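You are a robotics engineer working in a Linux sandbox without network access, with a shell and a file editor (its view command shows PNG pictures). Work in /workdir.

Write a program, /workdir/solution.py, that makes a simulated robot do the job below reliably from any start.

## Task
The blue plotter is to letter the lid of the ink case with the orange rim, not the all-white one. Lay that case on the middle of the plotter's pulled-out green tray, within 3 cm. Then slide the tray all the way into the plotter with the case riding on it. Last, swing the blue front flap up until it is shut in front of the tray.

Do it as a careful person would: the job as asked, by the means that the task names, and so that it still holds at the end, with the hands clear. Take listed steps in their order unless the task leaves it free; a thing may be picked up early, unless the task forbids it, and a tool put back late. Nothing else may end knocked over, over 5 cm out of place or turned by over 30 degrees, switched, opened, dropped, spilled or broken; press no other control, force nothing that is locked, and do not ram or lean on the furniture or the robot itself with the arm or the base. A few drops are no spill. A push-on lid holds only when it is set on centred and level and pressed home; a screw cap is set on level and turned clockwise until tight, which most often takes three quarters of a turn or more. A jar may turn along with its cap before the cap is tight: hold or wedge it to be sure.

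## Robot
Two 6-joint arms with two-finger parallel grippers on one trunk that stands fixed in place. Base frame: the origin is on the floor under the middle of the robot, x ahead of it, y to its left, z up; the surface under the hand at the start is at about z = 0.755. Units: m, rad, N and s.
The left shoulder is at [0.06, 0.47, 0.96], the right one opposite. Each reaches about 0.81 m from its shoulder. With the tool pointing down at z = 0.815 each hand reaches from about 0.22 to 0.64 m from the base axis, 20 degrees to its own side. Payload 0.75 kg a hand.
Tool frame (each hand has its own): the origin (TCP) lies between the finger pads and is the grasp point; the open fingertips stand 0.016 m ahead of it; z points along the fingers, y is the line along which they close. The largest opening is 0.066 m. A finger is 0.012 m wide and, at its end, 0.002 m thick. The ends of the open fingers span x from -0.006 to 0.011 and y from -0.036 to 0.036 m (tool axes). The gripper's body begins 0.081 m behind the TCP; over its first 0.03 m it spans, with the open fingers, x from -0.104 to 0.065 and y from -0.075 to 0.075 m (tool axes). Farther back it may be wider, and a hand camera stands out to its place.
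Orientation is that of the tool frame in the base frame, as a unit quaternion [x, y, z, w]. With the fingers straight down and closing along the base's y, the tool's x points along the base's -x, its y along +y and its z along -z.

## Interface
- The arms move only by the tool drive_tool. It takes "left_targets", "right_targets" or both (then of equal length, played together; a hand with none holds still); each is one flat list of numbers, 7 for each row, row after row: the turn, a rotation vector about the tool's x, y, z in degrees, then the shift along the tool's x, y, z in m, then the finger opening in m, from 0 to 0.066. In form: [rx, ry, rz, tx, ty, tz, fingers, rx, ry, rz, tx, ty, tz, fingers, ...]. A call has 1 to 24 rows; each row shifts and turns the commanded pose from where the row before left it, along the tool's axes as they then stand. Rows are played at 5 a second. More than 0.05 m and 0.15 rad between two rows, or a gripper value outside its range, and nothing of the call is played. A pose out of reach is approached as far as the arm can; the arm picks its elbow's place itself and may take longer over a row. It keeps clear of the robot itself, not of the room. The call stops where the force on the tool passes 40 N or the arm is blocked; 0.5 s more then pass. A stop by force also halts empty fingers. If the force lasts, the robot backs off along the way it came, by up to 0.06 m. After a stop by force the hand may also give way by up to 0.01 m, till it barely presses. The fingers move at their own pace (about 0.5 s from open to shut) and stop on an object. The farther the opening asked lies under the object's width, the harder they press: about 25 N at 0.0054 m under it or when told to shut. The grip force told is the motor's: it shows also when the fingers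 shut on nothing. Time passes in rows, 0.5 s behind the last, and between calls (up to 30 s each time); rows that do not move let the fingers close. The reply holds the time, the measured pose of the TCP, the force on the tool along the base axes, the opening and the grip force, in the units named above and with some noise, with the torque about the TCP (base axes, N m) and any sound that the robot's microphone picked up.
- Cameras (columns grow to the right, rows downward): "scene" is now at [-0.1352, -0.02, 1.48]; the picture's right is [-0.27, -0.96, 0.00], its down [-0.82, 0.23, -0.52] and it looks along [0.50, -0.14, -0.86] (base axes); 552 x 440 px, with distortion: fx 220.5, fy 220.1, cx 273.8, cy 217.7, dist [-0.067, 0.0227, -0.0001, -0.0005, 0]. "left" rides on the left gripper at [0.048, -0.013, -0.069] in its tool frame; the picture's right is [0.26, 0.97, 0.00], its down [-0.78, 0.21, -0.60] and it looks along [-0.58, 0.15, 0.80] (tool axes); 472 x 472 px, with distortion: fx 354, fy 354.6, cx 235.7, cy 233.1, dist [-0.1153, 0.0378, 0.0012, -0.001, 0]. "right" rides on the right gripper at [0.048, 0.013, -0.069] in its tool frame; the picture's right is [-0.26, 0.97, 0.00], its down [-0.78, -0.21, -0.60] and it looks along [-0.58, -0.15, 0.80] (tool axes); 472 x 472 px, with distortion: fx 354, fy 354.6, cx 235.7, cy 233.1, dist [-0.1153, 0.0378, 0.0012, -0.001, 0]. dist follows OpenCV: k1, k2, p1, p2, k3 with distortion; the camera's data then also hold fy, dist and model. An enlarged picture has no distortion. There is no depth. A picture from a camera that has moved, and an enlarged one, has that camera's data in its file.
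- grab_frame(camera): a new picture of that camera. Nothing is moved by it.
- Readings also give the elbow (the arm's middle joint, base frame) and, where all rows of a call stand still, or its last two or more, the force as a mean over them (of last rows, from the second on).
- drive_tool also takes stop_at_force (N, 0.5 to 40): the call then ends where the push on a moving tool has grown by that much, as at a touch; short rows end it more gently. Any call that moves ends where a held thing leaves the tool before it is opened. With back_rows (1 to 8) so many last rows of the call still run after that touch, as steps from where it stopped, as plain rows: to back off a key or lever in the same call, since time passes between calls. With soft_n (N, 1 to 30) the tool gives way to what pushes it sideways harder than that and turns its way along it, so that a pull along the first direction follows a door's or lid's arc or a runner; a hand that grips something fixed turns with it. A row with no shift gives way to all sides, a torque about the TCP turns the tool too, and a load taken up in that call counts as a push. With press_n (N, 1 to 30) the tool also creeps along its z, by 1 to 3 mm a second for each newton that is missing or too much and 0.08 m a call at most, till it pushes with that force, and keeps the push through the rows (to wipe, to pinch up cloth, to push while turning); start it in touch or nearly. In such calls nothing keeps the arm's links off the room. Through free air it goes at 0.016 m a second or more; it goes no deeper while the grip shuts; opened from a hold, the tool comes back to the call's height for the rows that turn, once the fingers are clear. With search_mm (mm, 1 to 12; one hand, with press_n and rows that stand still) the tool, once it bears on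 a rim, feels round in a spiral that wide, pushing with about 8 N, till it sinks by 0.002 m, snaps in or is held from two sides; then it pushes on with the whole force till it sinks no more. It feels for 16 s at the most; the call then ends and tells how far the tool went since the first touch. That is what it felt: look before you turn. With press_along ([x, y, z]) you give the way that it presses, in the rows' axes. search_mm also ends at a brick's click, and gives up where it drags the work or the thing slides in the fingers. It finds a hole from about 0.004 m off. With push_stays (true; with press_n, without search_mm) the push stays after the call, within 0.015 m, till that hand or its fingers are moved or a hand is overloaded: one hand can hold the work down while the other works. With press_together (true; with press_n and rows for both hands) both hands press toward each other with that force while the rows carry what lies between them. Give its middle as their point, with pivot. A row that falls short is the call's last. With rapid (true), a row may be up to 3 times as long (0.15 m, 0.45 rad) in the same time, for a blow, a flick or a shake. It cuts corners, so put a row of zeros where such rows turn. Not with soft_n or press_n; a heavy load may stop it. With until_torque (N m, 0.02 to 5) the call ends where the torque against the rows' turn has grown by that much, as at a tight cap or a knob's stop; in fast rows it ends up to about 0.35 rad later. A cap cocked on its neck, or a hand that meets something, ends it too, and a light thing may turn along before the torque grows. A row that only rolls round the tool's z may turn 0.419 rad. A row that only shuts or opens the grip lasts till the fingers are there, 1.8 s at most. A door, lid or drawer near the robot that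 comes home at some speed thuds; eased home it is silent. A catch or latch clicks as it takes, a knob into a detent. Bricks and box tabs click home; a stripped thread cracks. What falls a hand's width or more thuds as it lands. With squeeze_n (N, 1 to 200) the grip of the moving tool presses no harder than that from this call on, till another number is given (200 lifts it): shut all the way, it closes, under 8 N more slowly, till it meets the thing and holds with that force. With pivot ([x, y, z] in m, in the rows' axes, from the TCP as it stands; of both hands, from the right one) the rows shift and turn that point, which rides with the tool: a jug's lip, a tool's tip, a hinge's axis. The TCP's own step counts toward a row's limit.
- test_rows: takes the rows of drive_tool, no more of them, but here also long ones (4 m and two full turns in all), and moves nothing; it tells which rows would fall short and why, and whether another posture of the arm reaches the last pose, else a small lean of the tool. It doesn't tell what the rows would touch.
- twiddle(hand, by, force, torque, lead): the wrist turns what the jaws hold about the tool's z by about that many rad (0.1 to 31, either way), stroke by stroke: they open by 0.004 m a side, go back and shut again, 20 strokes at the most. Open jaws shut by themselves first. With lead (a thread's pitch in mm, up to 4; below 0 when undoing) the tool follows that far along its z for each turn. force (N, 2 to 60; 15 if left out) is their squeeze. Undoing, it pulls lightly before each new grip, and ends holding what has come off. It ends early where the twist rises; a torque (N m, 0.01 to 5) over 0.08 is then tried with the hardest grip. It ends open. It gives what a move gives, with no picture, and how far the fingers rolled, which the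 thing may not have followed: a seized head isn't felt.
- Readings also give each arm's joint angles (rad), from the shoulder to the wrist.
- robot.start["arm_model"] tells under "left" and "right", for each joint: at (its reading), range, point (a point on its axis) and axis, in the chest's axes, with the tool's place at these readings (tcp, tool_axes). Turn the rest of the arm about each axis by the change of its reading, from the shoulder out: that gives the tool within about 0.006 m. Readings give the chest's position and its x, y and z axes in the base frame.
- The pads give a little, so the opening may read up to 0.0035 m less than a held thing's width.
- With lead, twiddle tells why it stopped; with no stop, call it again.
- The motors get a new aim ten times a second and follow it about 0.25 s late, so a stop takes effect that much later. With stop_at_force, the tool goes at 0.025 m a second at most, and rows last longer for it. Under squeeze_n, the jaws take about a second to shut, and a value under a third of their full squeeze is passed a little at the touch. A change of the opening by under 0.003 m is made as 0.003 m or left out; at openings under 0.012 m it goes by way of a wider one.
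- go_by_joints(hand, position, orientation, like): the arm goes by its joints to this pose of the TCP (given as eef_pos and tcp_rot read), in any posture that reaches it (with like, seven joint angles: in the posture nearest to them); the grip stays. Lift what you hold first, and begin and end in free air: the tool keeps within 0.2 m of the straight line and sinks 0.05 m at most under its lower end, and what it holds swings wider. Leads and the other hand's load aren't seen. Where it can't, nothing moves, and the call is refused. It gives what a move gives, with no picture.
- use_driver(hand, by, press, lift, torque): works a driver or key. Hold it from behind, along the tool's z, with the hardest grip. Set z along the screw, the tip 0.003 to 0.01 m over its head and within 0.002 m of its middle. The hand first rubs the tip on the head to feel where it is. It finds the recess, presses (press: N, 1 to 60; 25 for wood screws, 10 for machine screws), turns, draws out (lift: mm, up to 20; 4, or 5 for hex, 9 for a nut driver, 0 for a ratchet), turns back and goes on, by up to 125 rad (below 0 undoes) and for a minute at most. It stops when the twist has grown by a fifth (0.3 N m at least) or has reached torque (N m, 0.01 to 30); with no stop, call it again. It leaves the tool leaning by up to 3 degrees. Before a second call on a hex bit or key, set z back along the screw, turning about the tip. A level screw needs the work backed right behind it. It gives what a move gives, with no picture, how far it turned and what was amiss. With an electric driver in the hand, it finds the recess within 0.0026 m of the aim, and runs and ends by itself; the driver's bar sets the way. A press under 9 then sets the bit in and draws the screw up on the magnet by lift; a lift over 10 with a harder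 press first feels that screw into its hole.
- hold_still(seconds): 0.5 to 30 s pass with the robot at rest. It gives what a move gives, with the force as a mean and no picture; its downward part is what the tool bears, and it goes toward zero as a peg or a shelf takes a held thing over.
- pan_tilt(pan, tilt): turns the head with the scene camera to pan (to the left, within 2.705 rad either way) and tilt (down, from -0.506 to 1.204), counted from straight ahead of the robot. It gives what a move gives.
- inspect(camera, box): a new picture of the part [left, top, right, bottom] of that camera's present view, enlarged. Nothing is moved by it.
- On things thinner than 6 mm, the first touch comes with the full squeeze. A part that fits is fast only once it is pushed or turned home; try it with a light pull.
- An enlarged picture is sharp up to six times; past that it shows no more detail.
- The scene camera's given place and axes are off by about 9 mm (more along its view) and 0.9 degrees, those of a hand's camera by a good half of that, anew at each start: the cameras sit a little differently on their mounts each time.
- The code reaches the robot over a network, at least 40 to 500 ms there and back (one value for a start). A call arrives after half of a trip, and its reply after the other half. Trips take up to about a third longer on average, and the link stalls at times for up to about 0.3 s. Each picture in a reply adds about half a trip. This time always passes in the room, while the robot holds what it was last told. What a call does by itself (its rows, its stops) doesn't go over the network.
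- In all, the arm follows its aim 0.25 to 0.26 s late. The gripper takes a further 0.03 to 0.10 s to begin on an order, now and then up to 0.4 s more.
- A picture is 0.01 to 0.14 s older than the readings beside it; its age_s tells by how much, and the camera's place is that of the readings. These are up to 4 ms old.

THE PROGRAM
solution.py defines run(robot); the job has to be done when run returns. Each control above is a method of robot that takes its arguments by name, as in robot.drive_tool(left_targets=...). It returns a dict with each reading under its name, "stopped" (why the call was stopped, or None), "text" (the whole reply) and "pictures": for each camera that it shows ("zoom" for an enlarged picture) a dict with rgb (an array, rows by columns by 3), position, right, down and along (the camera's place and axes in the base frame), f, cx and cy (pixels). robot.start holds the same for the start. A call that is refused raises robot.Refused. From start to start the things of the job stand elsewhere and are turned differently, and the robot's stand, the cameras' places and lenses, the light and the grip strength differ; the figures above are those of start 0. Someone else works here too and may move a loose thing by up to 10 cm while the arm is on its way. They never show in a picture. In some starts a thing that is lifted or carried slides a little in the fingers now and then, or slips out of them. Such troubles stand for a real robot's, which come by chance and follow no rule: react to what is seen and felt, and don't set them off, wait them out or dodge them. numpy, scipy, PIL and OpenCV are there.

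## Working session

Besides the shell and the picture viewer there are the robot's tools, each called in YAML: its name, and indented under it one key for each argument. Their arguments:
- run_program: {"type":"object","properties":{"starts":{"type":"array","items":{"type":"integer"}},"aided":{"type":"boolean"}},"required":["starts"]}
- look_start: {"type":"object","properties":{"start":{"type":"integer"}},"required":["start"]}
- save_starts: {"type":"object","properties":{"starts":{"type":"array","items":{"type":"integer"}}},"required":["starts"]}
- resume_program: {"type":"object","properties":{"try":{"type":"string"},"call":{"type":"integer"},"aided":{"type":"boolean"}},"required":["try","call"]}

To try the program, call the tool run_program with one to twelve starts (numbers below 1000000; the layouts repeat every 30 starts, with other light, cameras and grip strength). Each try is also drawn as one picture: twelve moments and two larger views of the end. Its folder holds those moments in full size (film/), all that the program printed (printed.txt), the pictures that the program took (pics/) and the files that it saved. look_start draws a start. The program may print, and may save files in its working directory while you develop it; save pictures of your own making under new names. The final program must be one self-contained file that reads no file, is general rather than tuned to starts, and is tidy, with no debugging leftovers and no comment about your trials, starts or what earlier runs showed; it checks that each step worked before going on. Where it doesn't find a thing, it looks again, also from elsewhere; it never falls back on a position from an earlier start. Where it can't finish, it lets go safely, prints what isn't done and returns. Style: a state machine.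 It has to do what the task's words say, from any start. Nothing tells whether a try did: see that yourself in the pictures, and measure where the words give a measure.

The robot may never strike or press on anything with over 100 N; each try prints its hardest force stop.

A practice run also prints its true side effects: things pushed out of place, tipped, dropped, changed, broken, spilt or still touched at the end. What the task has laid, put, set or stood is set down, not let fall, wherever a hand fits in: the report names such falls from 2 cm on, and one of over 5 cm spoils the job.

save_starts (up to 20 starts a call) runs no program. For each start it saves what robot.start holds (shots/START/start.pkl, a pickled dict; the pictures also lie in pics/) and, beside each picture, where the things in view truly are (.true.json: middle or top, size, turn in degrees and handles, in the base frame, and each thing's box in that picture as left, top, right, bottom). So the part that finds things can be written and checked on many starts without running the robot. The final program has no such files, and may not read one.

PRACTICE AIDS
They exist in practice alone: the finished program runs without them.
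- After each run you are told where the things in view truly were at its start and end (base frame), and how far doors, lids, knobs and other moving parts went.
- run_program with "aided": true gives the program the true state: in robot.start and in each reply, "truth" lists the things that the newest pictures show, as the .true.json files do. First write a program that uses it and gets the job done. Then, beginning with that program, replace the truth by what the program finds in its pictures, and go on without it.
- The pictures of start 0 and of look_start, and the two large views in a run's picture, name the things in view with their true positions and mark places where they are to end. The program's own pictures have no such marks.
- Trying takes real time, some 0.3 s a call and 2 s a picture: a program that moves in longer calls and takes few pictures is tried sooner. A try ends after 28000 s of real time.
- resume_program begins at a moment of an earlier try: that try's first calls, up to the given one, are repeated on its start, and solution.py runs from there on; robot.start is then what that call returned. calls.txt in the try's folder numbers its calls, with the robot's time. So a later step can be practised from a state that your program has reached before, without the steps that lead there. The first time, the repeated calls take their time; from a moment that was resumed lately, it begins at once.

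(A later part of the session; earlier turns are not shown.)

View /workdir/v/scene0.png

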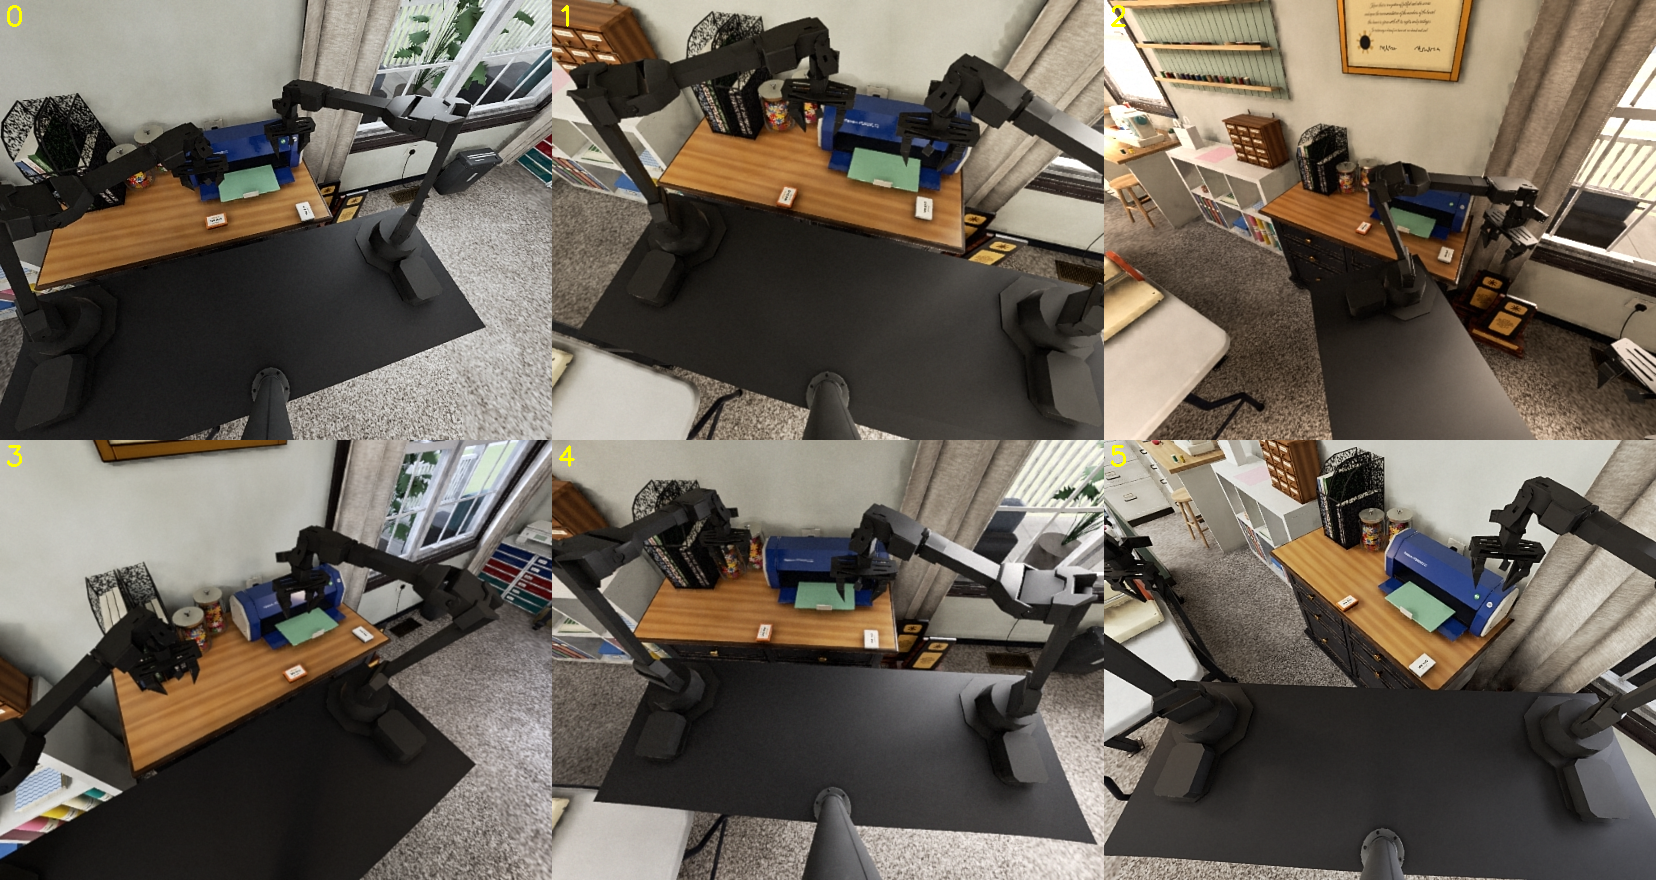

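View /workdir/v/scene1.png

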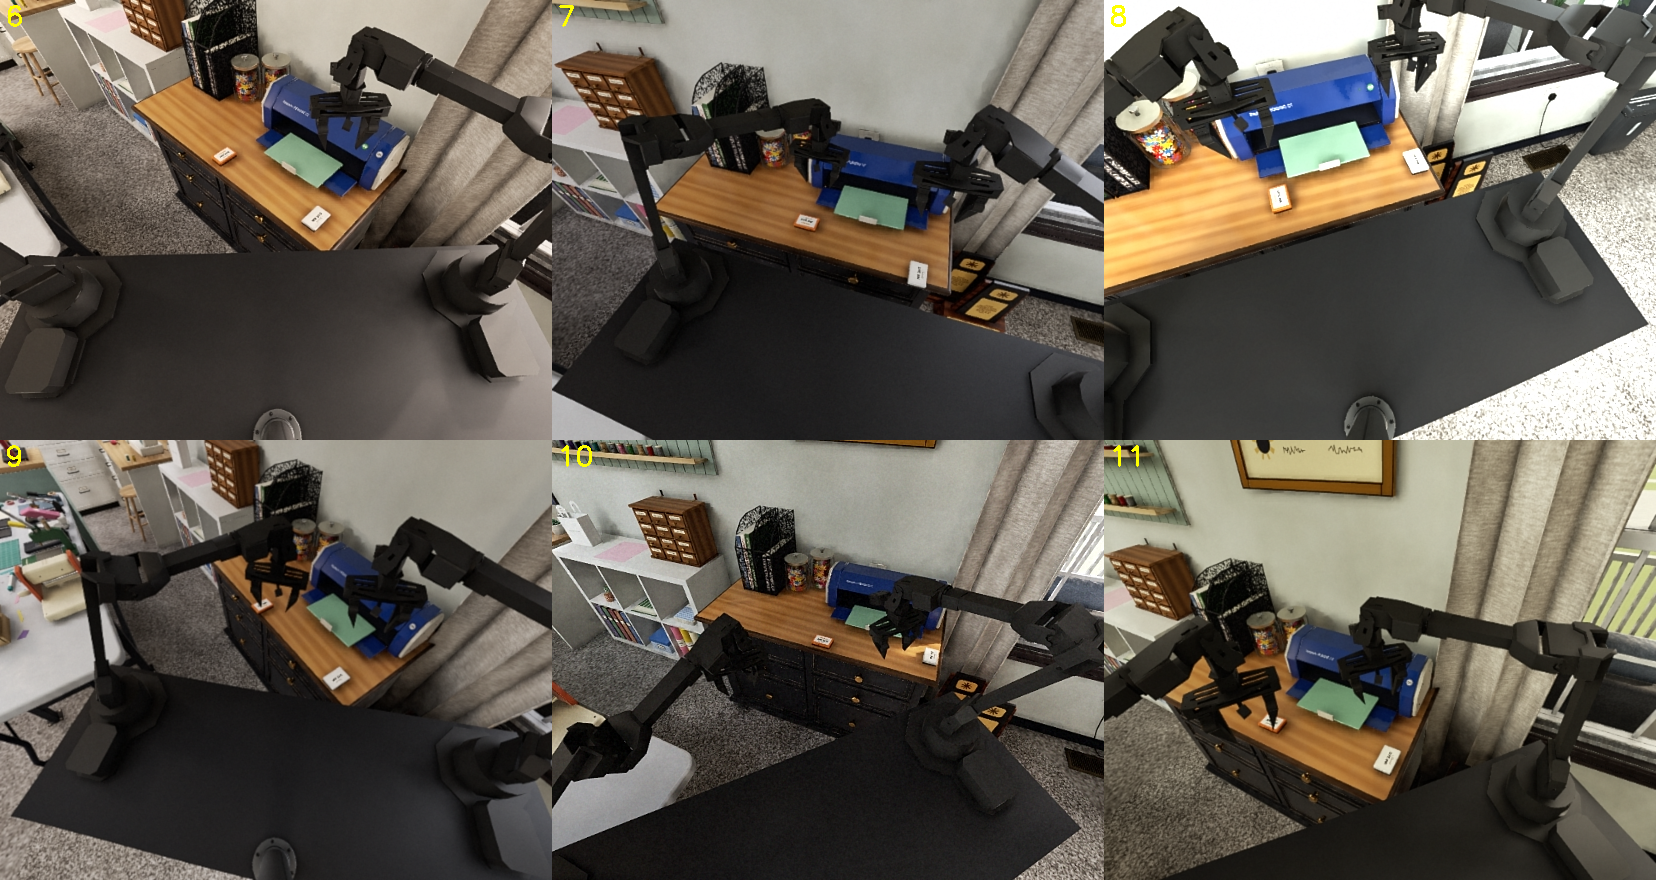

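```bash
cd /workdir && cat > summ2.py <<'E'
import json,pickle,numpy as np
for s in range(30):
    d=pickle.load(open(f'shots/{s}/start.pkl','rb'))
    T={}
    for c in ('scene','left','right'):
        for t in json.load(open(f'shots/{s}/pics/000_{c}.true.json'))['things']:
            k=(t['name'],str(t.get('centre',t.get('top'))))
            if k not in T: T[k]=t
    mat=[t for k,t in T.items() if 'mat' in k[0] and 'plotter' in k[0]]
    bed=[t for k,t in T.items() if 'plotter bed' in k[0]]
    fl=[t for k,t in T.items() if 'plotter flap' in k[0]]
    cs=[t for k,t in T.items() if 'ink' in k[0]]
    print(s,'mat',[(m['top'],m['yaw'],m['size']) for m in mat],[b['now'] for b in bed],[b['now'] for b in fl],'cases',[(c['centre'][:2],c['yaw']) for c in cs],'L',np.round(d['left_eef_pos'],2),'R',np.round(d['right_eef_pos'],2), d['pictures']['scene']['f'])
E
python3 summ2.py
```

```text
0 mat [([0.48, -0.085, 0.787], -90.0, [0.22, 0.138])] [0.135] [90.0] cases [([0.339, 0.067], 90.0), ([0.29, -0.27], 180.0)] L [0.35 0.06 0.96] R [ 0.4  -0.22  0.99] 220.5
1 mat [([0.48, -0.035, 0.787], -90.0, [0.22, 0.138])] [0.135] [90.0] cases [([0.292, 0.263], 178.0), ([0.36, -0.184], -180.0)] L [0.32 0.16 1.06] R [ 0.28 -0.09  1.05] 256.1
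2 mat [([0.258, 0.845, 0.787], -45.0, [0.22, 0.138])] [0.135] [90.0] cases [([0.042, 0.891], -135.0), ([0.325, 0.608], -135.0)] L [0.29 0.38 1.03] R [0.29 0.02 0.99] 229.2
3 mat [([0.48, -0.585, 0.787], -90.0, [0.22, 0.138])] [0.135] [90.0] cases [([0.302, -0.399], 88.0)] L [ 0.29 -0.02  1.  ] R [ 0.3  -0.39  1.06] 242.5
4 mat [([0.53, 0.065, 0.787], -90.0, [0.22, 0.138])] [0.135] [90.0] cases [([0.342, 0.289], -1.0), ([0.332, -0.12], 180.0)] L [0.46 0.35 0.99] R [ 0.29 -0.05  1.04] 224.5
5 mat [([0.562, -0.117, 0.787], -135.0, [0.22, 0.138])] [0.135] [90.0] cases [([0.582, 0.168], 135.0), ([0.299, -0.115], 135.0)] L [0.36 0.68 1.01] R [ 0.34 -0.24  1.08] 250.2
6 mat [([0.562, -0.117, 0.787], -135.0, [0.22, 0.138])] [0.135] [90.0] cases [([0.602, 0.163], 133.0), ([0.321, -0.137], 135.0)] L [0.36 0.68 1.  ] R [ 0.32 -0.15  1.07] 278.5
7 mat [([0.53, 0.065, 0.787], -90.0, [0.22, 0.138])] [0.135] [90.0] cases [([0.404, 0.264], -90.0), ([0.317, -0.12], 180.0)] L [0.39 0.21 0.99] R [ 0.28 -0.09  1.08] 269.6
8 mat [([0.48, -0.085, 0.787], -90.0, [0.22, 0.138])] [0.135] [90.0] cases [([0.36, 0.071], 180.0), ([0.36, -0.329], 180.0)] L [0.28 0.06 1.06] R [ 0.37 -0.27  1.03] 307.7
9 mat [([0.562, -0.117, 0.787], -135.0, [0.22, 0.138])] [0.135] [90.0] cases [([0.589, 0.197], -44.0), ([0.299, -0.115], 135.0)] L [0.34 0.1  1.02] R [ 0.26 -0.12  1.08] 242.9
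10 mat [([0.633, -0.612, 0.787], -135.0, [0.22, 0.138])] [0.135] [90.0] cases [([0.619, -0.354], 44.0), ([0.375, -0.699], 135.0)] L [ 0.35 -0.01  0.96] R [ 0.29 -0.42  0.98] 276.8
11 mat [([0.562, -0.117, 0.787], -135.0, [0.22, 0.138])] [0.135] [90.0] cases [([0.561, 0.105], 47.0), ([0.31, -0.199], 135.0)] L [0.28 0.08 1.08] R [ 0.31 -0.17  1.05] 284.6
12 mat [([0.53, -0.035, 0.787], -90.0, [0.22, 0.138])] [0.135] [90.0] cases [([0.425, 0.169], 2.0), ([0.45, -0.22], 180.0)] L [0.34 0.11 1.02] R [ 0.32 -0.16  1.03] 285.1
13 mat [([0.47, 0.633, 0.787], -45.0, [0.22, 0.138])] [0.135] [90.0] cases [([0.175, 0.674], -137.0)] L [0.07 0.83 0.98] R [0.29 0.04 0.96] 243.5
14 mat [([0.48, 0.015, 0.787], -90.0, [0.22, 0.138])] [0.135] [90.0] cases [([0.392, 0.23], 180.0), ([0.392, -0.17], 180.0)] L [0.43 0.26 1.  ] R [ 0.34 -0.11  0.99] 268.8
15 mat [([0.43, -0.035, 0.787], -90.0, [0.22, 0.138])] [0.135] [90.0] cases [([0.305, 0.193], 2.0), ([0.239, -0.22], 180.0)] L [0.33 0.14 1.05] R [ 0.31 -0.17  1.05] 224.4
16 mat [([0.265, -0.73, 0.787], -180.0, [0.22, 0.138])] [0.135] [90.0] cases [([0.45, -0.65], 89.0)] L [0.19 0.47 0.91] R [ 0.19 -0.47  0.91] 241.3
17 mat [([0.612, 0.562, 0.787], -45.0, [0.22, 0.138])] [0.135] [90.0] cases [([0.356, 0.61], 136.0), ([0.599, 0.288], -135.0)] L [0.38 0.42 1.05] R [0.29 0.02 0.96] 301.2
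18 mat [([0.48, -0.085, 0.787], -90.0, [0.22, 0.138])] [0.135] [90.0] cases [([0.272, 0.085], 91.0), ([0.36, -0.311], 180.0)] L [0.35 0.07 0.99] R [ 0.31 -0.17  1.07] 229.2
19 mat [([0.465, -0.53, 0.787], -180.0, [0.22, 0.138])] [0.135] [90.0] cases [([0.68, -0.325], 90.0), ([0.28, -0.325], 90.0)] L [ 0.29 -0.05  0.96] R [ 0.28 -0.36  1.05] 304.4
20 mat [([0.562, -0.117, 0.787], -135.0, [0.22, 0.138])] [0.135] [90.0] cases [([0.598, 0.088], 135.0), ([0.315, -0.194], 135.0)] L [0.36 0.67 0.99] R [ 0.34 -0.25  1.09] 297.6
21 mat [([0.43, 0.015, 0.787], -90.0, [0.22, 0.138])] [0.135] [90.0] cases [([0.338, 0.23], -180.0), ([0.338, -0.17], -180.0)] L [0.31 0.17 1.06] R [ 0.27 -0.11  1.07] 241.0
22 mat [([0.43, -0.035, 0.787], -90.0, [0.22, 0.138])] [0.135] [90.0] cases [([0.263, 0.167], -89.0), ([0.342, -0.22], 180.0)] L [0.27 0.11 1.06] R [ 0.32 -0.16  1.07] 271.3
23 mat [([0.565, -0.43, 0.787], -180.0, [0.22, 0.138])] [0.135] [90.0] cases [([0.725, -0.322], -179.0), ([0.324, -0.31], 90.0)] L [ 0.29 -0.03  0.96] R [ 0.37 -0.4   1.02] 231.6
24 mat [([0.562, -0.329, 0.787], -135.0, [0.22, 0.138])] [0.135] [90.0] cases [([0.615, -0.106], 135.0), ([0.332, -0.389], 135.0)] L [0.41 0.57 1.03] R [ 0.3  -0.4   1.06] 291.8
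25 mat [([0.515, -0.48, 0.787], -180.0, [0.22, 0.138])] [0.135] [90.0] cases [([0.735, -0.333], 2.0), ([0.33, -0.326], 90.0)] L [ 0.29 -0.04  0.96] R [ 0.3  -0.33  1.05] 269.3
26 mat [([0.562, -0.117, 0.787], -135.0, [0.22, 0.138])] [0.135] [90.0] cases [([0.607, 0.107], 47.0), ([0.288, -0.104], 135.0)] L [0.36 0.68 1.02] R [ 0.41 -0.3   1.01] 254.5
27 mat [([0.43, -0.335, 0.787], -90.0, [0.22, 0.138])] [0.135] [90.0] cases [([0.272, -0.088], 1.0), ([0.261, -0.52], 180.0)] L [ 0.29 -0.02  0.96] R [ 0.29 -0.41  1.07] 278.2
28 mat [([0.562, -0.612, 0.787], -135.0, [0.22, 0.138])] [0.135] [90.0] cases [([0.59, -0.414], 135.0), ([0.308, -0.697], 135.0)] L [ 0.35 -0.01  0.96] R [ 0.29 -0.36  1.02] 289.0
29 mat [([0.562, -0.612, 0.787], -135.0, [0.22, 0.138])] [0.135] [90.0] cases [([0.59, -0.414], 135.0), ([0.308, -0.697], 135.0)] L [ 0.29 -0.03  0.96] R [ 0.31 -0.4   1.03] 221.8
```

View /workdir/v/scene2.png

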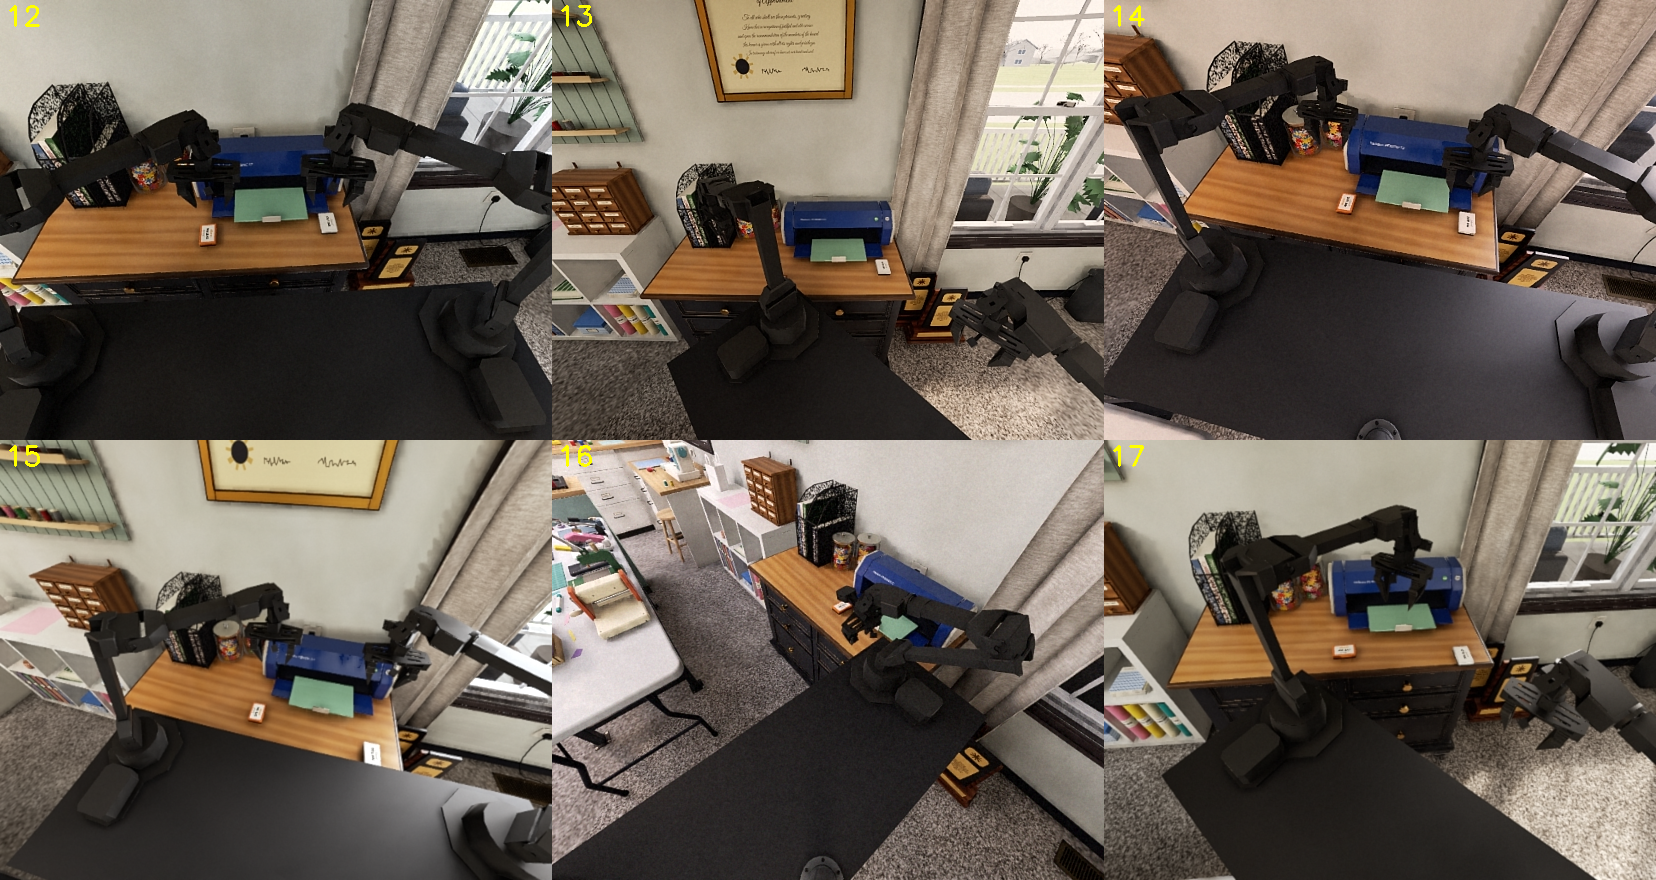

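View /workdir/v/scene3.png

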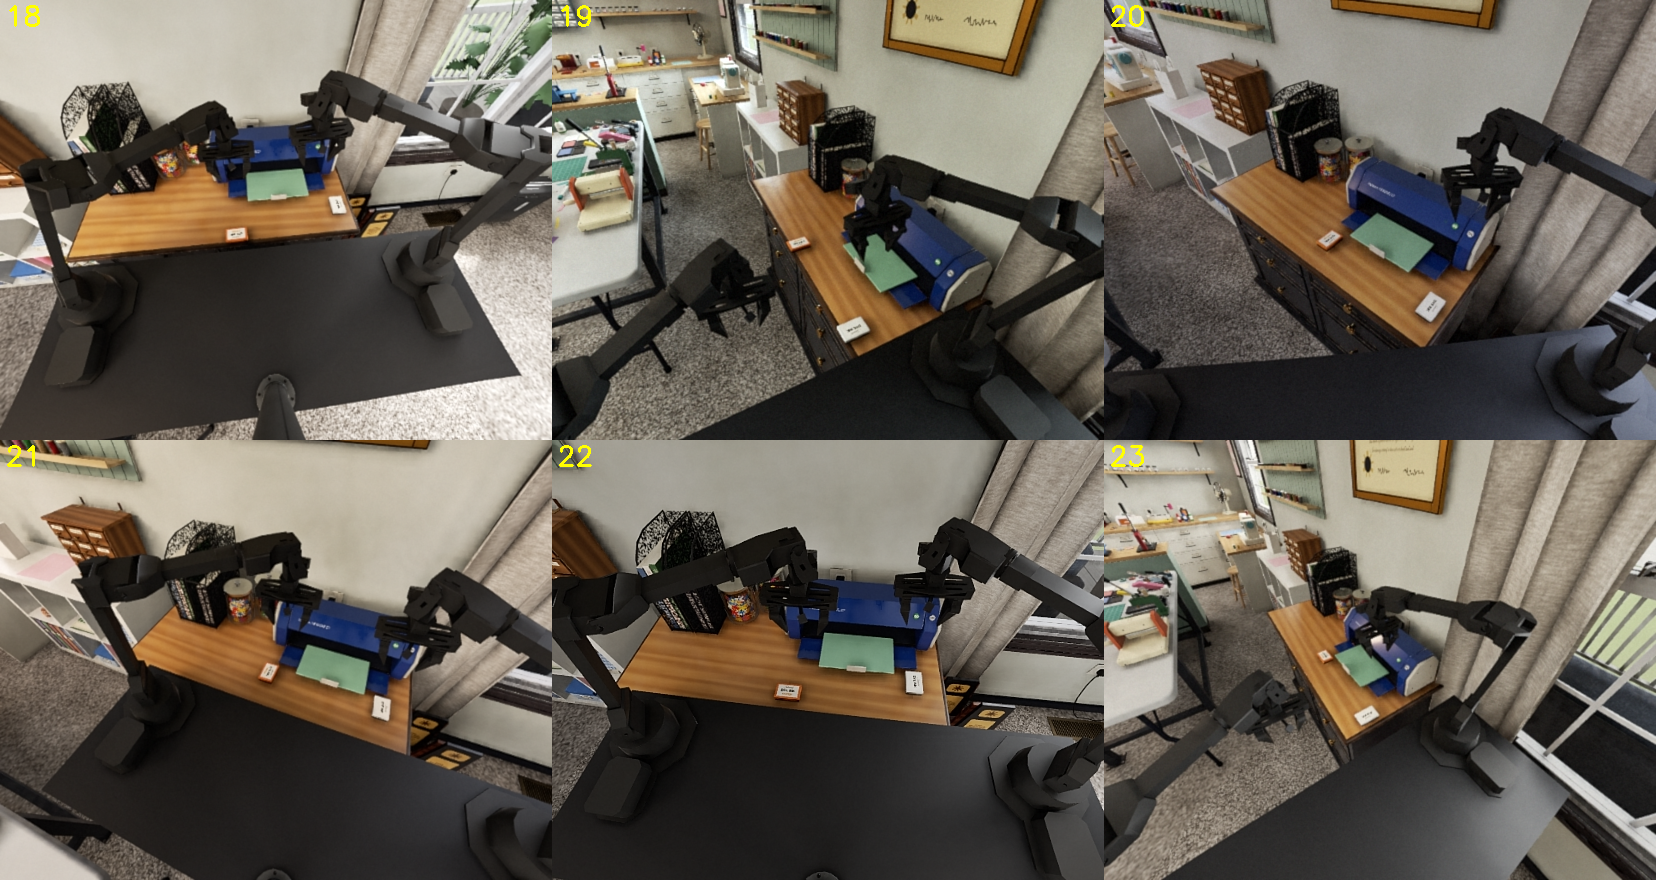

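View /workdir/v/scene4.png

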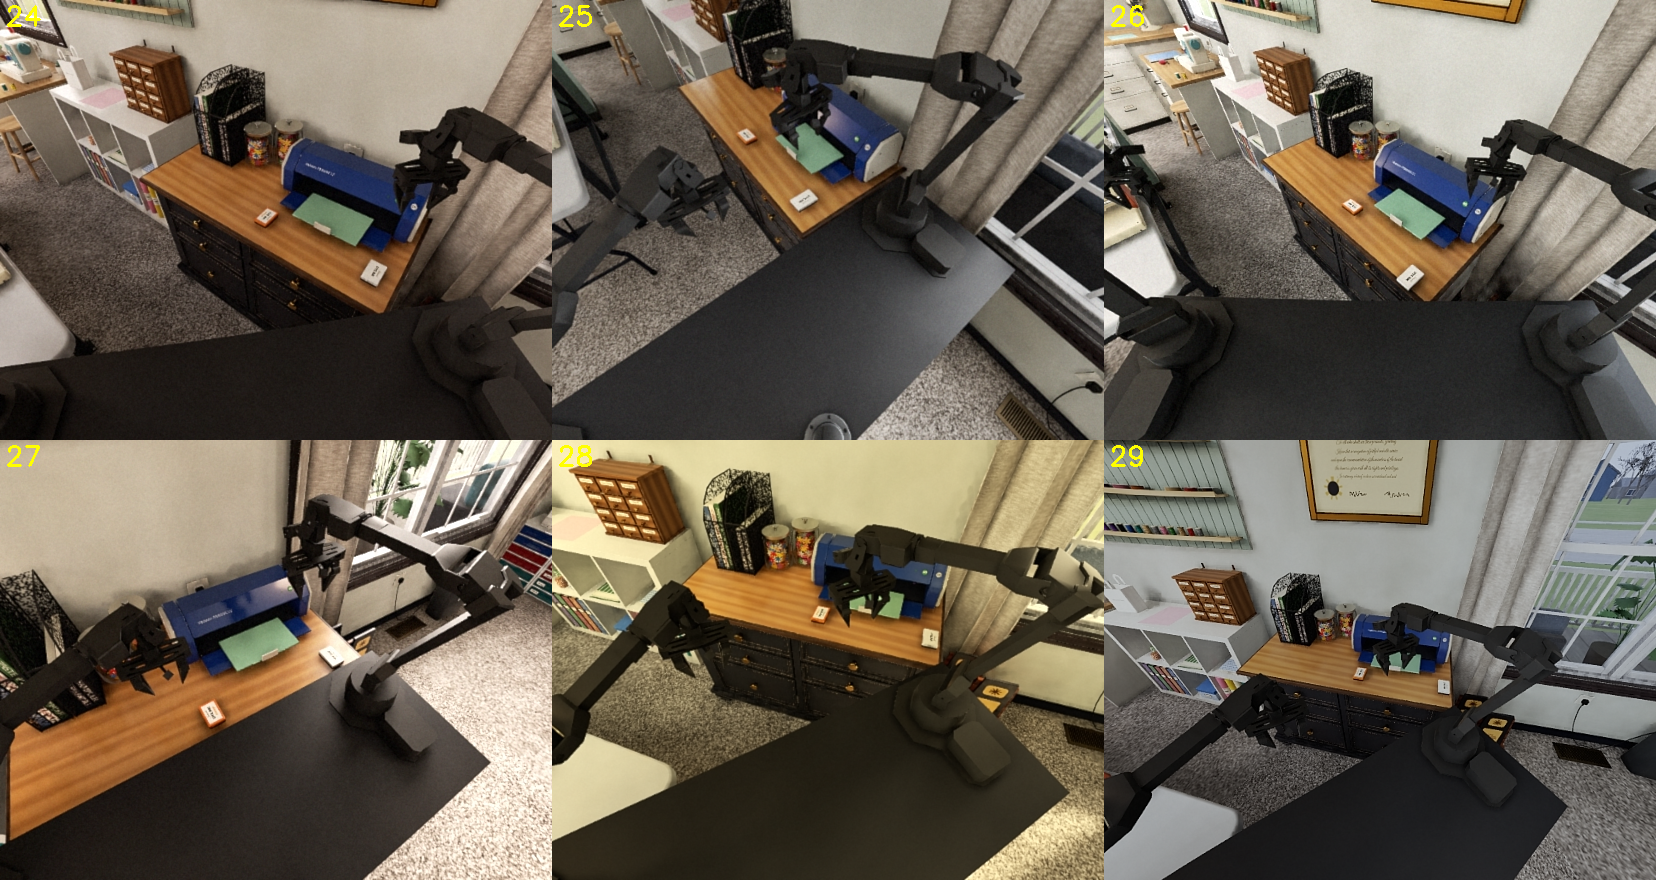

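```bash
cd /workdir && cat > kin.py <<'E'
import numpy as np
from scipy.spatial.transform import Rotation as Rot
UPPER=np.hypot(0.3,0.06); BEND=np.arctan2(0.06,0.3); FORE=0.3; HAND=0.2
def rz(a): c,s=np.cos(a),np.sin(a); return np.array([[c,-s,0],[s,c,0],[0,0,1.]])
def ry(a): c,s=np.cos(a),np.sin(a); return np.array([[c,0,s],[0,1.,0],[-s,0,c]])
def rx(a): c,s=np.cos(a),np.sin(a); return np.array([[1.,0,0],[0,c,-s],[0,s,c]])
SH={'left':np.array([0.06,0.47,0.96]),'right':np.array([0.06,-0.47,0.96])}
SG={'left':-1,'right':1}
def fk(h,q):
    s=SG[h]
    R=rz(s*q[0]); el=SH[h]+R@ry(q[1]+BEND)@[0,0,UPPER]
    R=R@ry(q[1]+q[3]); w=el+R@[0,0,FORE]
    R=R@rz(s*q[4])@ry(q[5])@rz(s*q[6])
    return w+R@[0,0,HAND],R,el,w
if __name__=='__main__':
    import pickle
    for s in range(30):
        d=pickle.load(open(f'shots/{s}/start.pkl','rb'))
        for h in ('left','right'):
            p,R,el,w=fk(h,d['arm_model'][h]['at'])
            print(s,h,np.round(p-d[h+'_eef_pos'],4),np.round(np.degrees((Rot.from_matrix(R).inv()*Rot.from_quat(d[h+'_tcp_rot'])).as_rotvec()),2),d[h+'_joint angles'])
E
python3 kin.py | awk 'NR%5==1'
python3 - <<'E'
import pickle,numpy as np,cv2
ims=[]
for s in (0,1,8,12,21,22,27,28):
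    d=pickle.load(open(f'/workdir/shots/{s}/start.pkl','rb'))
    ims.append(d['pictures']['right']['rgb'][:,:,::-1])
cv2.imwrite('/workdir/v/hand.png',np.vstack([np.hstack(ims[:4]),np.hstack(ims[4:])]))
E
```

```text
0 left [ 0.0002 -0.0003 -0.0003] [0.   0.04 0.04] [0.953, 0.52, 0.0, 1.148, 0.002, 1.485, 0.949]
2 right [-0.      0.0003 -0.0006] [ 0.03 -0.   -0.03] [1.133, 0.75, 0.0, 0.635, 0.002, 1.772, 1.131]
5 left [ 0.0001  0.0002 -0.0001] [-0.01  0.04 -0.01] [-0.618, 0.049, 0.0, 1.684, 0.0, 1.447, -0.618]
7 right [ 0.0002  0.0004 -0.0003] [-0.06  0.01  0.07] [1.058, 0.309, 0.0, 1.082, 0.0, 1.763, 1.058]
10 left [ 0.0001 -0.0003 -0.0006] [-0.04 -0.09 -0.  ] [1.025, 0.923, 0.0, 0.428, 0.002, 1.806, 1.021]
12 right [ 0.0003  0.0005 -0.0001] [-0.07 -0.03  0.11] [0.88, 0.15, 0.0, 1.47, -0.002, 1.532, 0.878]
15 left [ 0.0001 -0.0001 -0.0001] [ 0.01 -0.01  0.05] [0.895, 0.236, 0.0, 1.3, 0.0, 1.618, 0.892]
17 right [-0.      0.0005 -0.0006] [ 0.   -0.05  0.08] [1.138, 0.752, 0.0, 0.749, 0.0, 1.656, 1.134]
20 left [ 0.0003  0.0003 -0.0004] [ 0.02  0.   -0.03] [-0.599, 0.059, 0.0, 1.728, -0.003, 1.395, -0.599]
22 right [ 0.0004  0.0006 -0.0002] [ 0.01 -0.09  0.03] [0.88, 0.152, 0.0, 1.344, 0.002, 1.655, 0.878]
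25 left [-0.0001 -0.0004 -0.0006] [ 0.01  0.06 -0.06] [1.148, 0.819, 0.0, 0.623, 0.0, 1.716, 1.147]
27 right [0.0005 0.0002 0.    ] [-0.03  0.04  0.09] [0.236, -0.401, 0.0, 1.951, 0.002, 1.599, 0.234]
```

View /workdir/v/hand.png

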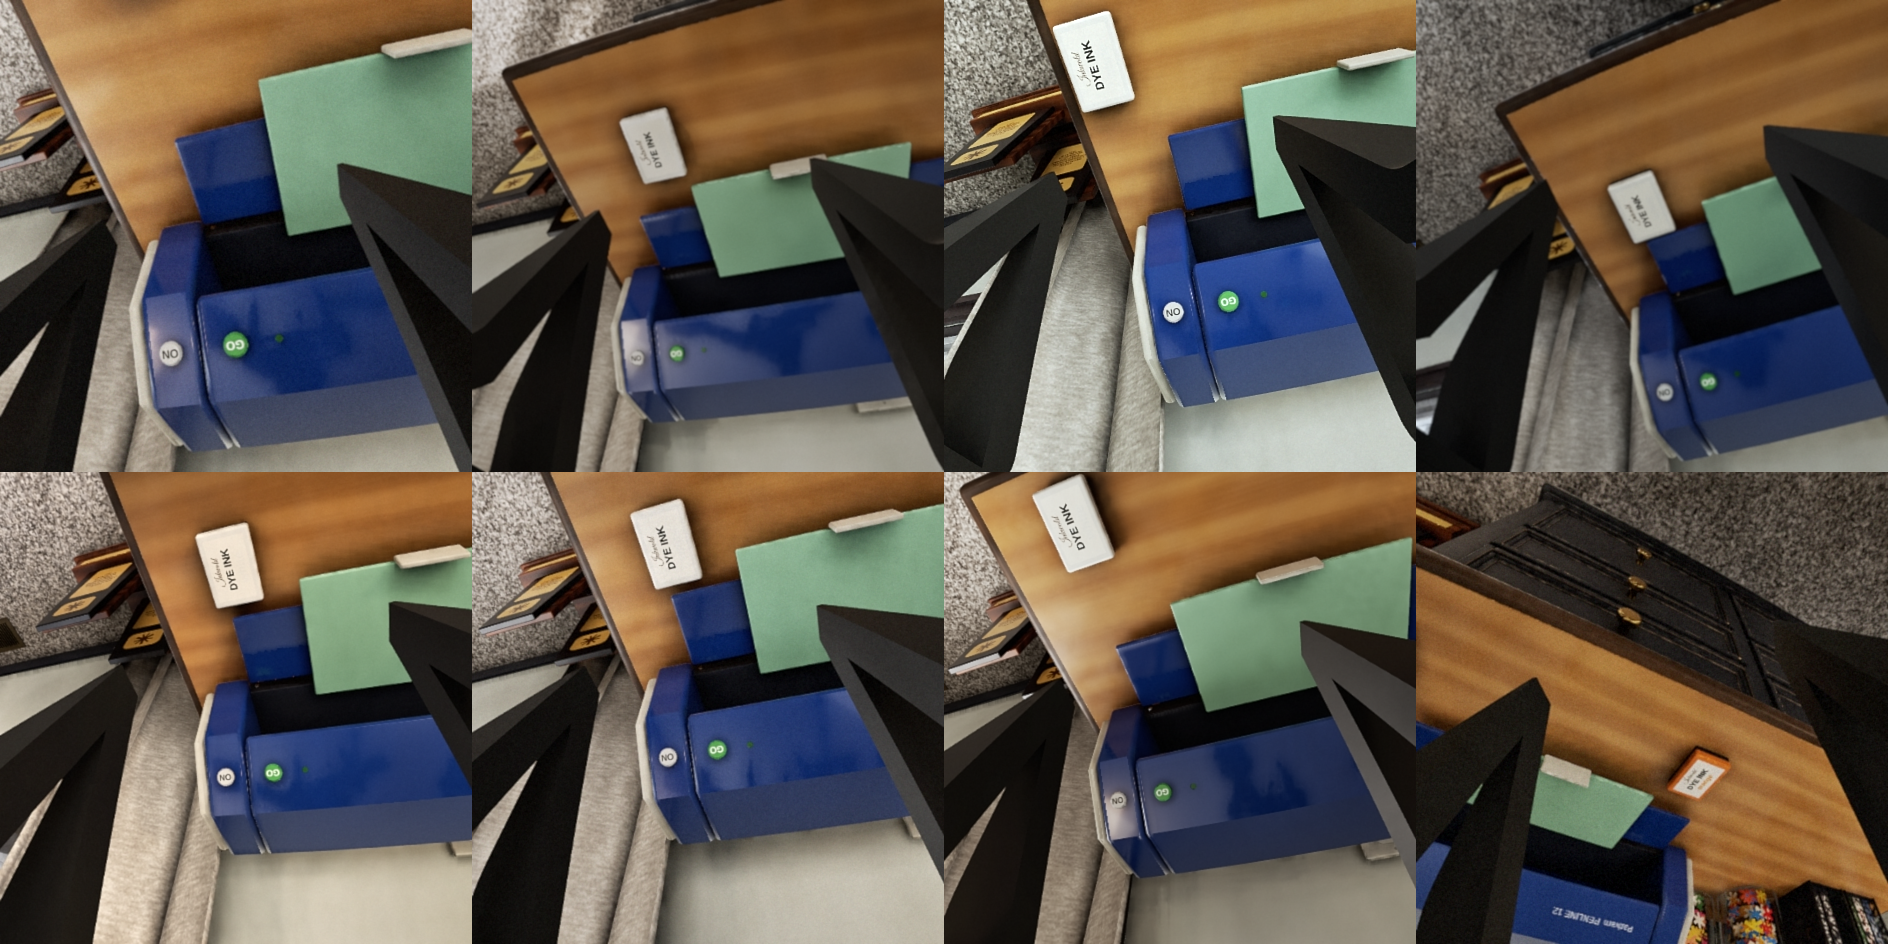

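```bash
cd /workdir && cat > devlib.py <<'E'
import pickle, time
import numpy as np, cv2
from scipy.spatial.transform import Rotation as Rot
np.set_printoptions(precision=4,suppress=True,linewidth=200)
def rz(a): c,s=np.cos(a),np.sin(a); return np.array([[c,-s,0],[s,c,0],[0,0,1.]])
def ry(a): c,s=np.cos(a),np.sin(a); return np.array([[c,0,s],[0,1.,0],[-s,0,c]])
def rx(a): c,s=np.cos(a),np.sin(a); return np.array([[1.,0,0],[0,c,-s],[0,s,c]])
DOWN=np.diag([-1.,1,-1]); D=np.radians
class Arm:
    def __init__(s,robot,h):
        s.robot=robot; s.h=h; s.r=robot.start
        s.p=np.array(s.r[h+'_eef_pos']); s.R=Rot.from_quat(s.r[h+'_tcp_rot']).as_matrix(); s.g=0.066
    def meas(s): return np.array(s.r[s.h+'_eef_pos']),Rot.from_quat(s.r[s.h+'_tcp_rot']).as_matrix()
    def log(s,tag=''):
        p,R=s.meas(); r=s.r
        print(tag,'t',r['clock'],'cmd',s.p,'err',np.round((p-s.p)*1000,1),'rot',np.round(np.degrees(Rot.from_matrix(R@s.R.T).as_rotvec()),1),'F',r[s.h+'_contact_force'],'open',r[s.h+'_opening'],r[s.h+'_grip_force'],'q',r[s.h+'_joint angles'],r['stopped'])
    def move(s,p=None,R=None,g=None,step=0.03,ang=0.12,extra=0,tag='',**kw):
        p=s.p if p is None else np.array(p,float); R=s.R if R is None else R; g=s.g if g is None else g
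        rv=Rot.from_matrix(s.R.T@R).as_rotvec()
        n=int(max(1,np.ceil(np.linalg.norm(p-s.p)/step),np.ceil(np.linalg.norm(rv)/ang)))
        rows=[]; Rk=s.R.copy()
        for k in range(n):
            rows.append(list(np.degrees(rv/n))+list(Rk.T@(p-s.p)/n)+[g]); Rk=Rk@Rot.from_rotvec(rv/n).as_matrix()
        rows+= [[0]*6+[g]]*extra
        for i in range(0,len(rows),24):
            s.r=s.robot.drive_tool(**{s.h+'_targets':[float(x) for r in rows[i:i+24] for x in r]},**kw)
            if s.r['stopped']: break
        s.p,s.R,s.g=p,R,g
        s.log(tag); return s.r
def save(name,r,cam):
    pic=r['pictures'][cam]
    cv2.imwrite(name+'.png',pic['rgb'][:,:,::-1]); pickle.dump((pic,{k:v for k,v in r.items() if k!='pictures'}),open(name+'.pkl','wb'))
E
cat > e1.py <<'E'
def run(robot):
    R=Arm(robot,'right'); L=Arm(robot,'left')
    r=R.move(extra=2,tag='zero'); print(r['text']); print(r['pictures'].keys())
    R.move(extra=2,tag='zero'); R.move(extra=2,tag='zero')
    L.move([0.35,0.35,1.05],DOWN,tag='Laway')
    R.move([0.30,-0.35,1.05],DOWN,tag='Raway')
    r=robot.inspect(camera='scene',box=[175,110,325,240]); print(r['text']); print({k:v for k,v in r['pictures']['zoom'].items() if k!='rgb'},r['pictures']['zoom']['rgb'].shape); save('z1',r,'zoom')
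    r=robot.inspect(camera='scene',box=[195,155,285,235]); save('z2',r,'zoom')
    R.move([0.38,-0.085,0.98],DOWN,tag='over'); save('h1',robot.grab_frame(camera='right'),'right')
    R.move(extra=2,tag='zero'); R.move(extra=2,tag='zero')
    R.move([0.36,-0.085,0.86],ry(D(-45))@DOWN,tag='tilt'); save('h2',robot.grab_frame(camera='right'),'right')
    save('z3',robot.inspect(camera='scene',box=[175,110,325,240]),'zoom')
    R.move(g=0.0,extra=3,tag='shut'); save('h3',robot.grab_frame(camera='right'),'right')
    R.move([0.36,-0.085,0.80],tag='low'); save('h4',robot.grab_frame(camera='right'),'right')
    L.move([0.40,0.12,0.85],rz(D(-70))@ry(D(-45))@DOWN,tag='Lside'); save('h5',robot.grab_frame(camera='left'),'left')
    r=R.move([0.47,-0.085,0.805],step=0.02,tag='push'); print(r['text'])
    save('h6',robot.grab_frame(camera='left'),'left');save('h7',robot.grab_frame(camera='right'),'right')
    r=R.move([0.54,-0.085,0.805],step=0.01,tag='push',stop_at_force=15); print(r['text'])
    save('h8',robot.grab_frame(camera='left'),'left');save('h9',robot.grab_frame(camera='right'),'right')
    save('z4',robot.inspect(camera='scene',box=[175,110,325,240]),'zoom')
    R.move(R.p+[-0.17,0,0.0],tag='back',g=0.066)
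    save('h10',robot.grab_frame(camera='left'),'left');save('h11',robot.grab_frame(camera='right'),'right')
E
cat devlib.py e1.py > solution.py
```

```text
(no output)
```

run_program:
  starts: [0]
  aided: true

```text
start 0: the program ran to its end; ended at 29 s after 30 calls; force stops 0; side effects: none; picture: runs/004_start0/film.png
truly, at the start (base frame, m): shut ink case middle [0.339, 0.067, 0.764], turned 90.0 degrees; pen plotter mat top [0.48, -0.085, 0.787], turned -90.0 degrees; pen plotter bed middle [0.477, -0.085, 0.784], slid to 0.135 (shut 0.0, open 0.135); pen plotter flap middle [0.483, -0.085, 0.774], turned to 90.0 degrees (shut 0.0, open 90.0); pen plotter start button middle [0.557, -0.257, 0.895], slid to -0.0 (shut 0.0, open 0.003); pen plotter power button middle [0.557, -0.307, 0.895], slid to -0.0 (shut 0.0, open 0.003); shut ink case middle [0.29, -0.27, 0.764], turned 180.0 degrees; pen plotter middle [0.615, -0.085, 0.839], turned -90.0 degrees; credenza top right drawer middle [0.453, -0.084, 0.621], slid to 0.0 (shut 0.0, open 0.315); jar lid middle [0.705, 0.255, 0.934], turned 180.0 degrees; wired paper posy middle [0.705, 0.255, 0.874], turned -60.0 degrees; jar lid middle [0.635, 0.36, 0.919], turned 180.0 degrees; wired paper posy middle [0.705, 0.255, 0.841], turned -100.0 degrees; wired paper posy middle [0.635, 0.36, 0.861], turned -60.0 degrees; flower jar middle [0.705, 0.255, 0.837], turned 180.0 degrees; wired paper posy middle [0.705, 0.255, 0.808], turned -140.0 degrees
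truly, at the end (base frame, m): shut ink case middle [0.339, 0.067, 0.764], turned 90.0 degrees; pen plotter mat top [0.615, -0.085, 0.787], turned -90.0 degrees; pen plotter bed middle [0.612, -0.085, 0.784], slid to 0.0 (shut 0.0, open 0.135); pen plotter flap middle [0.483, -0.085, 0.774], turned to 90.0 degrees (shut 0.0, open 90.0); credenza top right drawer middle [0.453, -0.084, 0.621], slid to 0.0 (shut 0.0, open 0.315); shut ink case middle [0.29, -0.27, 0.764], turned 180.0 degrees; pen plotter middle [0.615, -0.085, 0.839], turned -90.0 degrees; pen plotter start button middle [0.557, -0.257, 0.895], slid to -0.0 (shut 0.0, open 0.003); pen plotter pen middle [0.615, -0.235, 0.81], slid to -0.0 (shut 0.0, open 0.006); pen plotter pen holder middle [0.615, -0.235, 0.815], slid to 0.0 (shut -0.04, open 0.04); pen plotter carriage middle [0.615, -0.235, 0.839], slid to 0.15 (shut -0.17, open 0.17); pen plotter power button middle [0.557, -0.307, 0.895], slid to -0.0 (shut 0.0, open 0.003); wired paper posy middle [0.705, 0.255, 0.841], turned -100.0 degrees; flower jar middle [0.705, 0.255, 0.837], turned 180.0 degrees; wired paper posy middle [0.705, 0.255, 0.874], turned -60.0 degrees; wired paper posy middle [0.635, 0.36, 0.832], turned -100.0 degrees
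truly, parts that move: pen plotter bed slides from 0 (shut) to 135 (open) mm: 135 at the start, -0 to 135 on the way, 0 at the end; pen plotter flap turns from 0 (shut) to 90 (open) degrees: 90 at the start, 90 to 90 on the way, 90 at the end; pen plotter start button slides from 0 (shut) to 3 (open) mm: -0 at the start, -0 to -0 on the way, -0 at the end; pen plotter power button slides from 0 (shut) to 3 (open) mm: -0 at the start, -0 to -0 on the way, -0 at the end; credenza top right drawer slides from 0 (shut) to 315 (open) mm: 0 at the start, 0 to 0 on the way, 0 at the end; pen plotter carriage slides from -170 (shut) to 170 (open) mm: 150 at the start, 150 to 150 on the way, 150 at the end; pen plotter pen holder slides from -40 (shut) to 40 (open) mm: 0 at the start, 0 to 0 on the way, 0 at the end; pen plotter pen slides from 0 (shut) to 6 (open) mm: -0 at the start, -0 to -0 on the way, -0 at the end

low t 18.0 cmd [ 0.36  -0.085  0.8  ] err [ 3.1 -0.3  7.5] rot [ 0.1 -0.6 -0.3] F [-0.7, -2.5, 5.6] open 0.0 19.3 q [1.176, 0.606, 0.0, 1.815, -1.199, 0.789, 2.108] None
Lside t 21.1 cmd [0.4  0.12 0.85] err [0.  4.5 6.9] rot [-0.2 -0.6  0.3] F [-9.4, 6.9, 5.3] open 0.0659 0.0 q [0.634, 0.353, 0.0, 2.061, 1.511, 0.396, -1.946] None
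push t 22.9 cmd [ 0.47  -0.085  0.805] err [-1.8 -0.2  4.4] rot [-0.2 -0.4 -0.2] F [-10.2, -11.1, 5.6] open 0.0 19.3 q [0.967, 0.717, 0.0, 1.569, -1.145, 0.7, 1.831] None
clock: 22.9
left_eef_pos: [0.4008, 0.1236, 0.8573]
left_tcp_rot: [0.525, 0.757, -0.218, 0.32]
left_contact_force: [-7.9, 7.1, 4.5]
left_torque: [0.25, -0.12, 0.17]
left_opening: 0.0659
left_grip_force: 0.0
left_joint angles: [0.634, 0.354, 0.0, 2.058, 1.524, 0.398, -1.951]
left_elbow: [0.189, 0.375, 1.2209]
right_eef_pos: [0.4682, -0.0852, 0.8094]
right_tcp_rot: [0.001, 0.923, -0.002, 0.386]
right_contact_force: [-10.2, -11.1, 5.6]
right_torque: [-0.24, -0.13, -0.15]
right_opening: 0.0
right_grip_force: 19.3
right_joint angles: [0.967, 0.717, 0.0, 1.569, -1.145, 0.7, 1.831]
right_elbow: [0.1979, -0.2712, 1.1469]
right joints allow a turn about the tool's z of: [1.222, -4.887]
chest position: [-0.0, -0.0, 0.96]
chest axes: [[1.0, 0.0, 0.0], [0.0, 1.0, 0.0], [0.0, 0.0, 1.0]]
head pan, tilt: [-0.274, 1.028]
push t 26.5 cmd [ 0.54  -0.085  0.805] err [-11.    9.1  -1.9] rot [-0.2  0.7  0.7] F [-24.0, -15.5, 6.2] open 0.0 19.1 q [0.873, 0.846, 0.0, 1.318, -1.002, 0.681, 1.576] None
clock: 26.5
left_eef_pos: [0.4011, 0.1227, 0.8575]
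left_tcp_rot: [0.526, 0.757, -0.219, 0.321]
left_contact_force: [-6.3, 4.8, 5.2]
left_torque: [0.17, -0.11, 0.13]
left_opening: 0.0659
left_grip_force: 0.1
left_joint angles: [0.635, 0.356, 0.0, 2.056, 1.524, 0.398, -1.953]
left_elbow: [0.1891, 0.3751, 1.2199]
right_eef_pos: [0.529, -0.0759, 0.8031]
right_tcp_rot: [-0.006, 0.926, 0.001, 0.377]
right_contact_force: [-24.0, -15.5, 6.2]
right_torque: [-0.16, 0.04, 0.0]
right_opening: 0.0
right_grip_force: 19.1
right_joint angles: [0.873, 0.846, 0.0, 1.318, -1.002, 0.681, 1.576]
right_elbow: [0.2299, -0.2679, 1.1139]
right joints allow a turn about the tool's z of: [1.396, -4.538]
chest position: [-0.0003, -0.0, 0.96]
chest axes: [[1.0, 0.0, 0.0003], [0.0, 1.0, 0.0], [-0.0003, 0.0, 1.0]]
head pan, tilt: [-0.274, 1.028]
back t 28.6 cmd [ 0.37  -0.085  0.805] err [  3.7  -3.1 -13.9] rot [-1.5  0.2  0. ] F [5.7, 12.2, -10.2] open 0.0655 0.1 q [1.148, 0.653, 0.0, 1.791, -1.206, 0.77, 2.08] None
```

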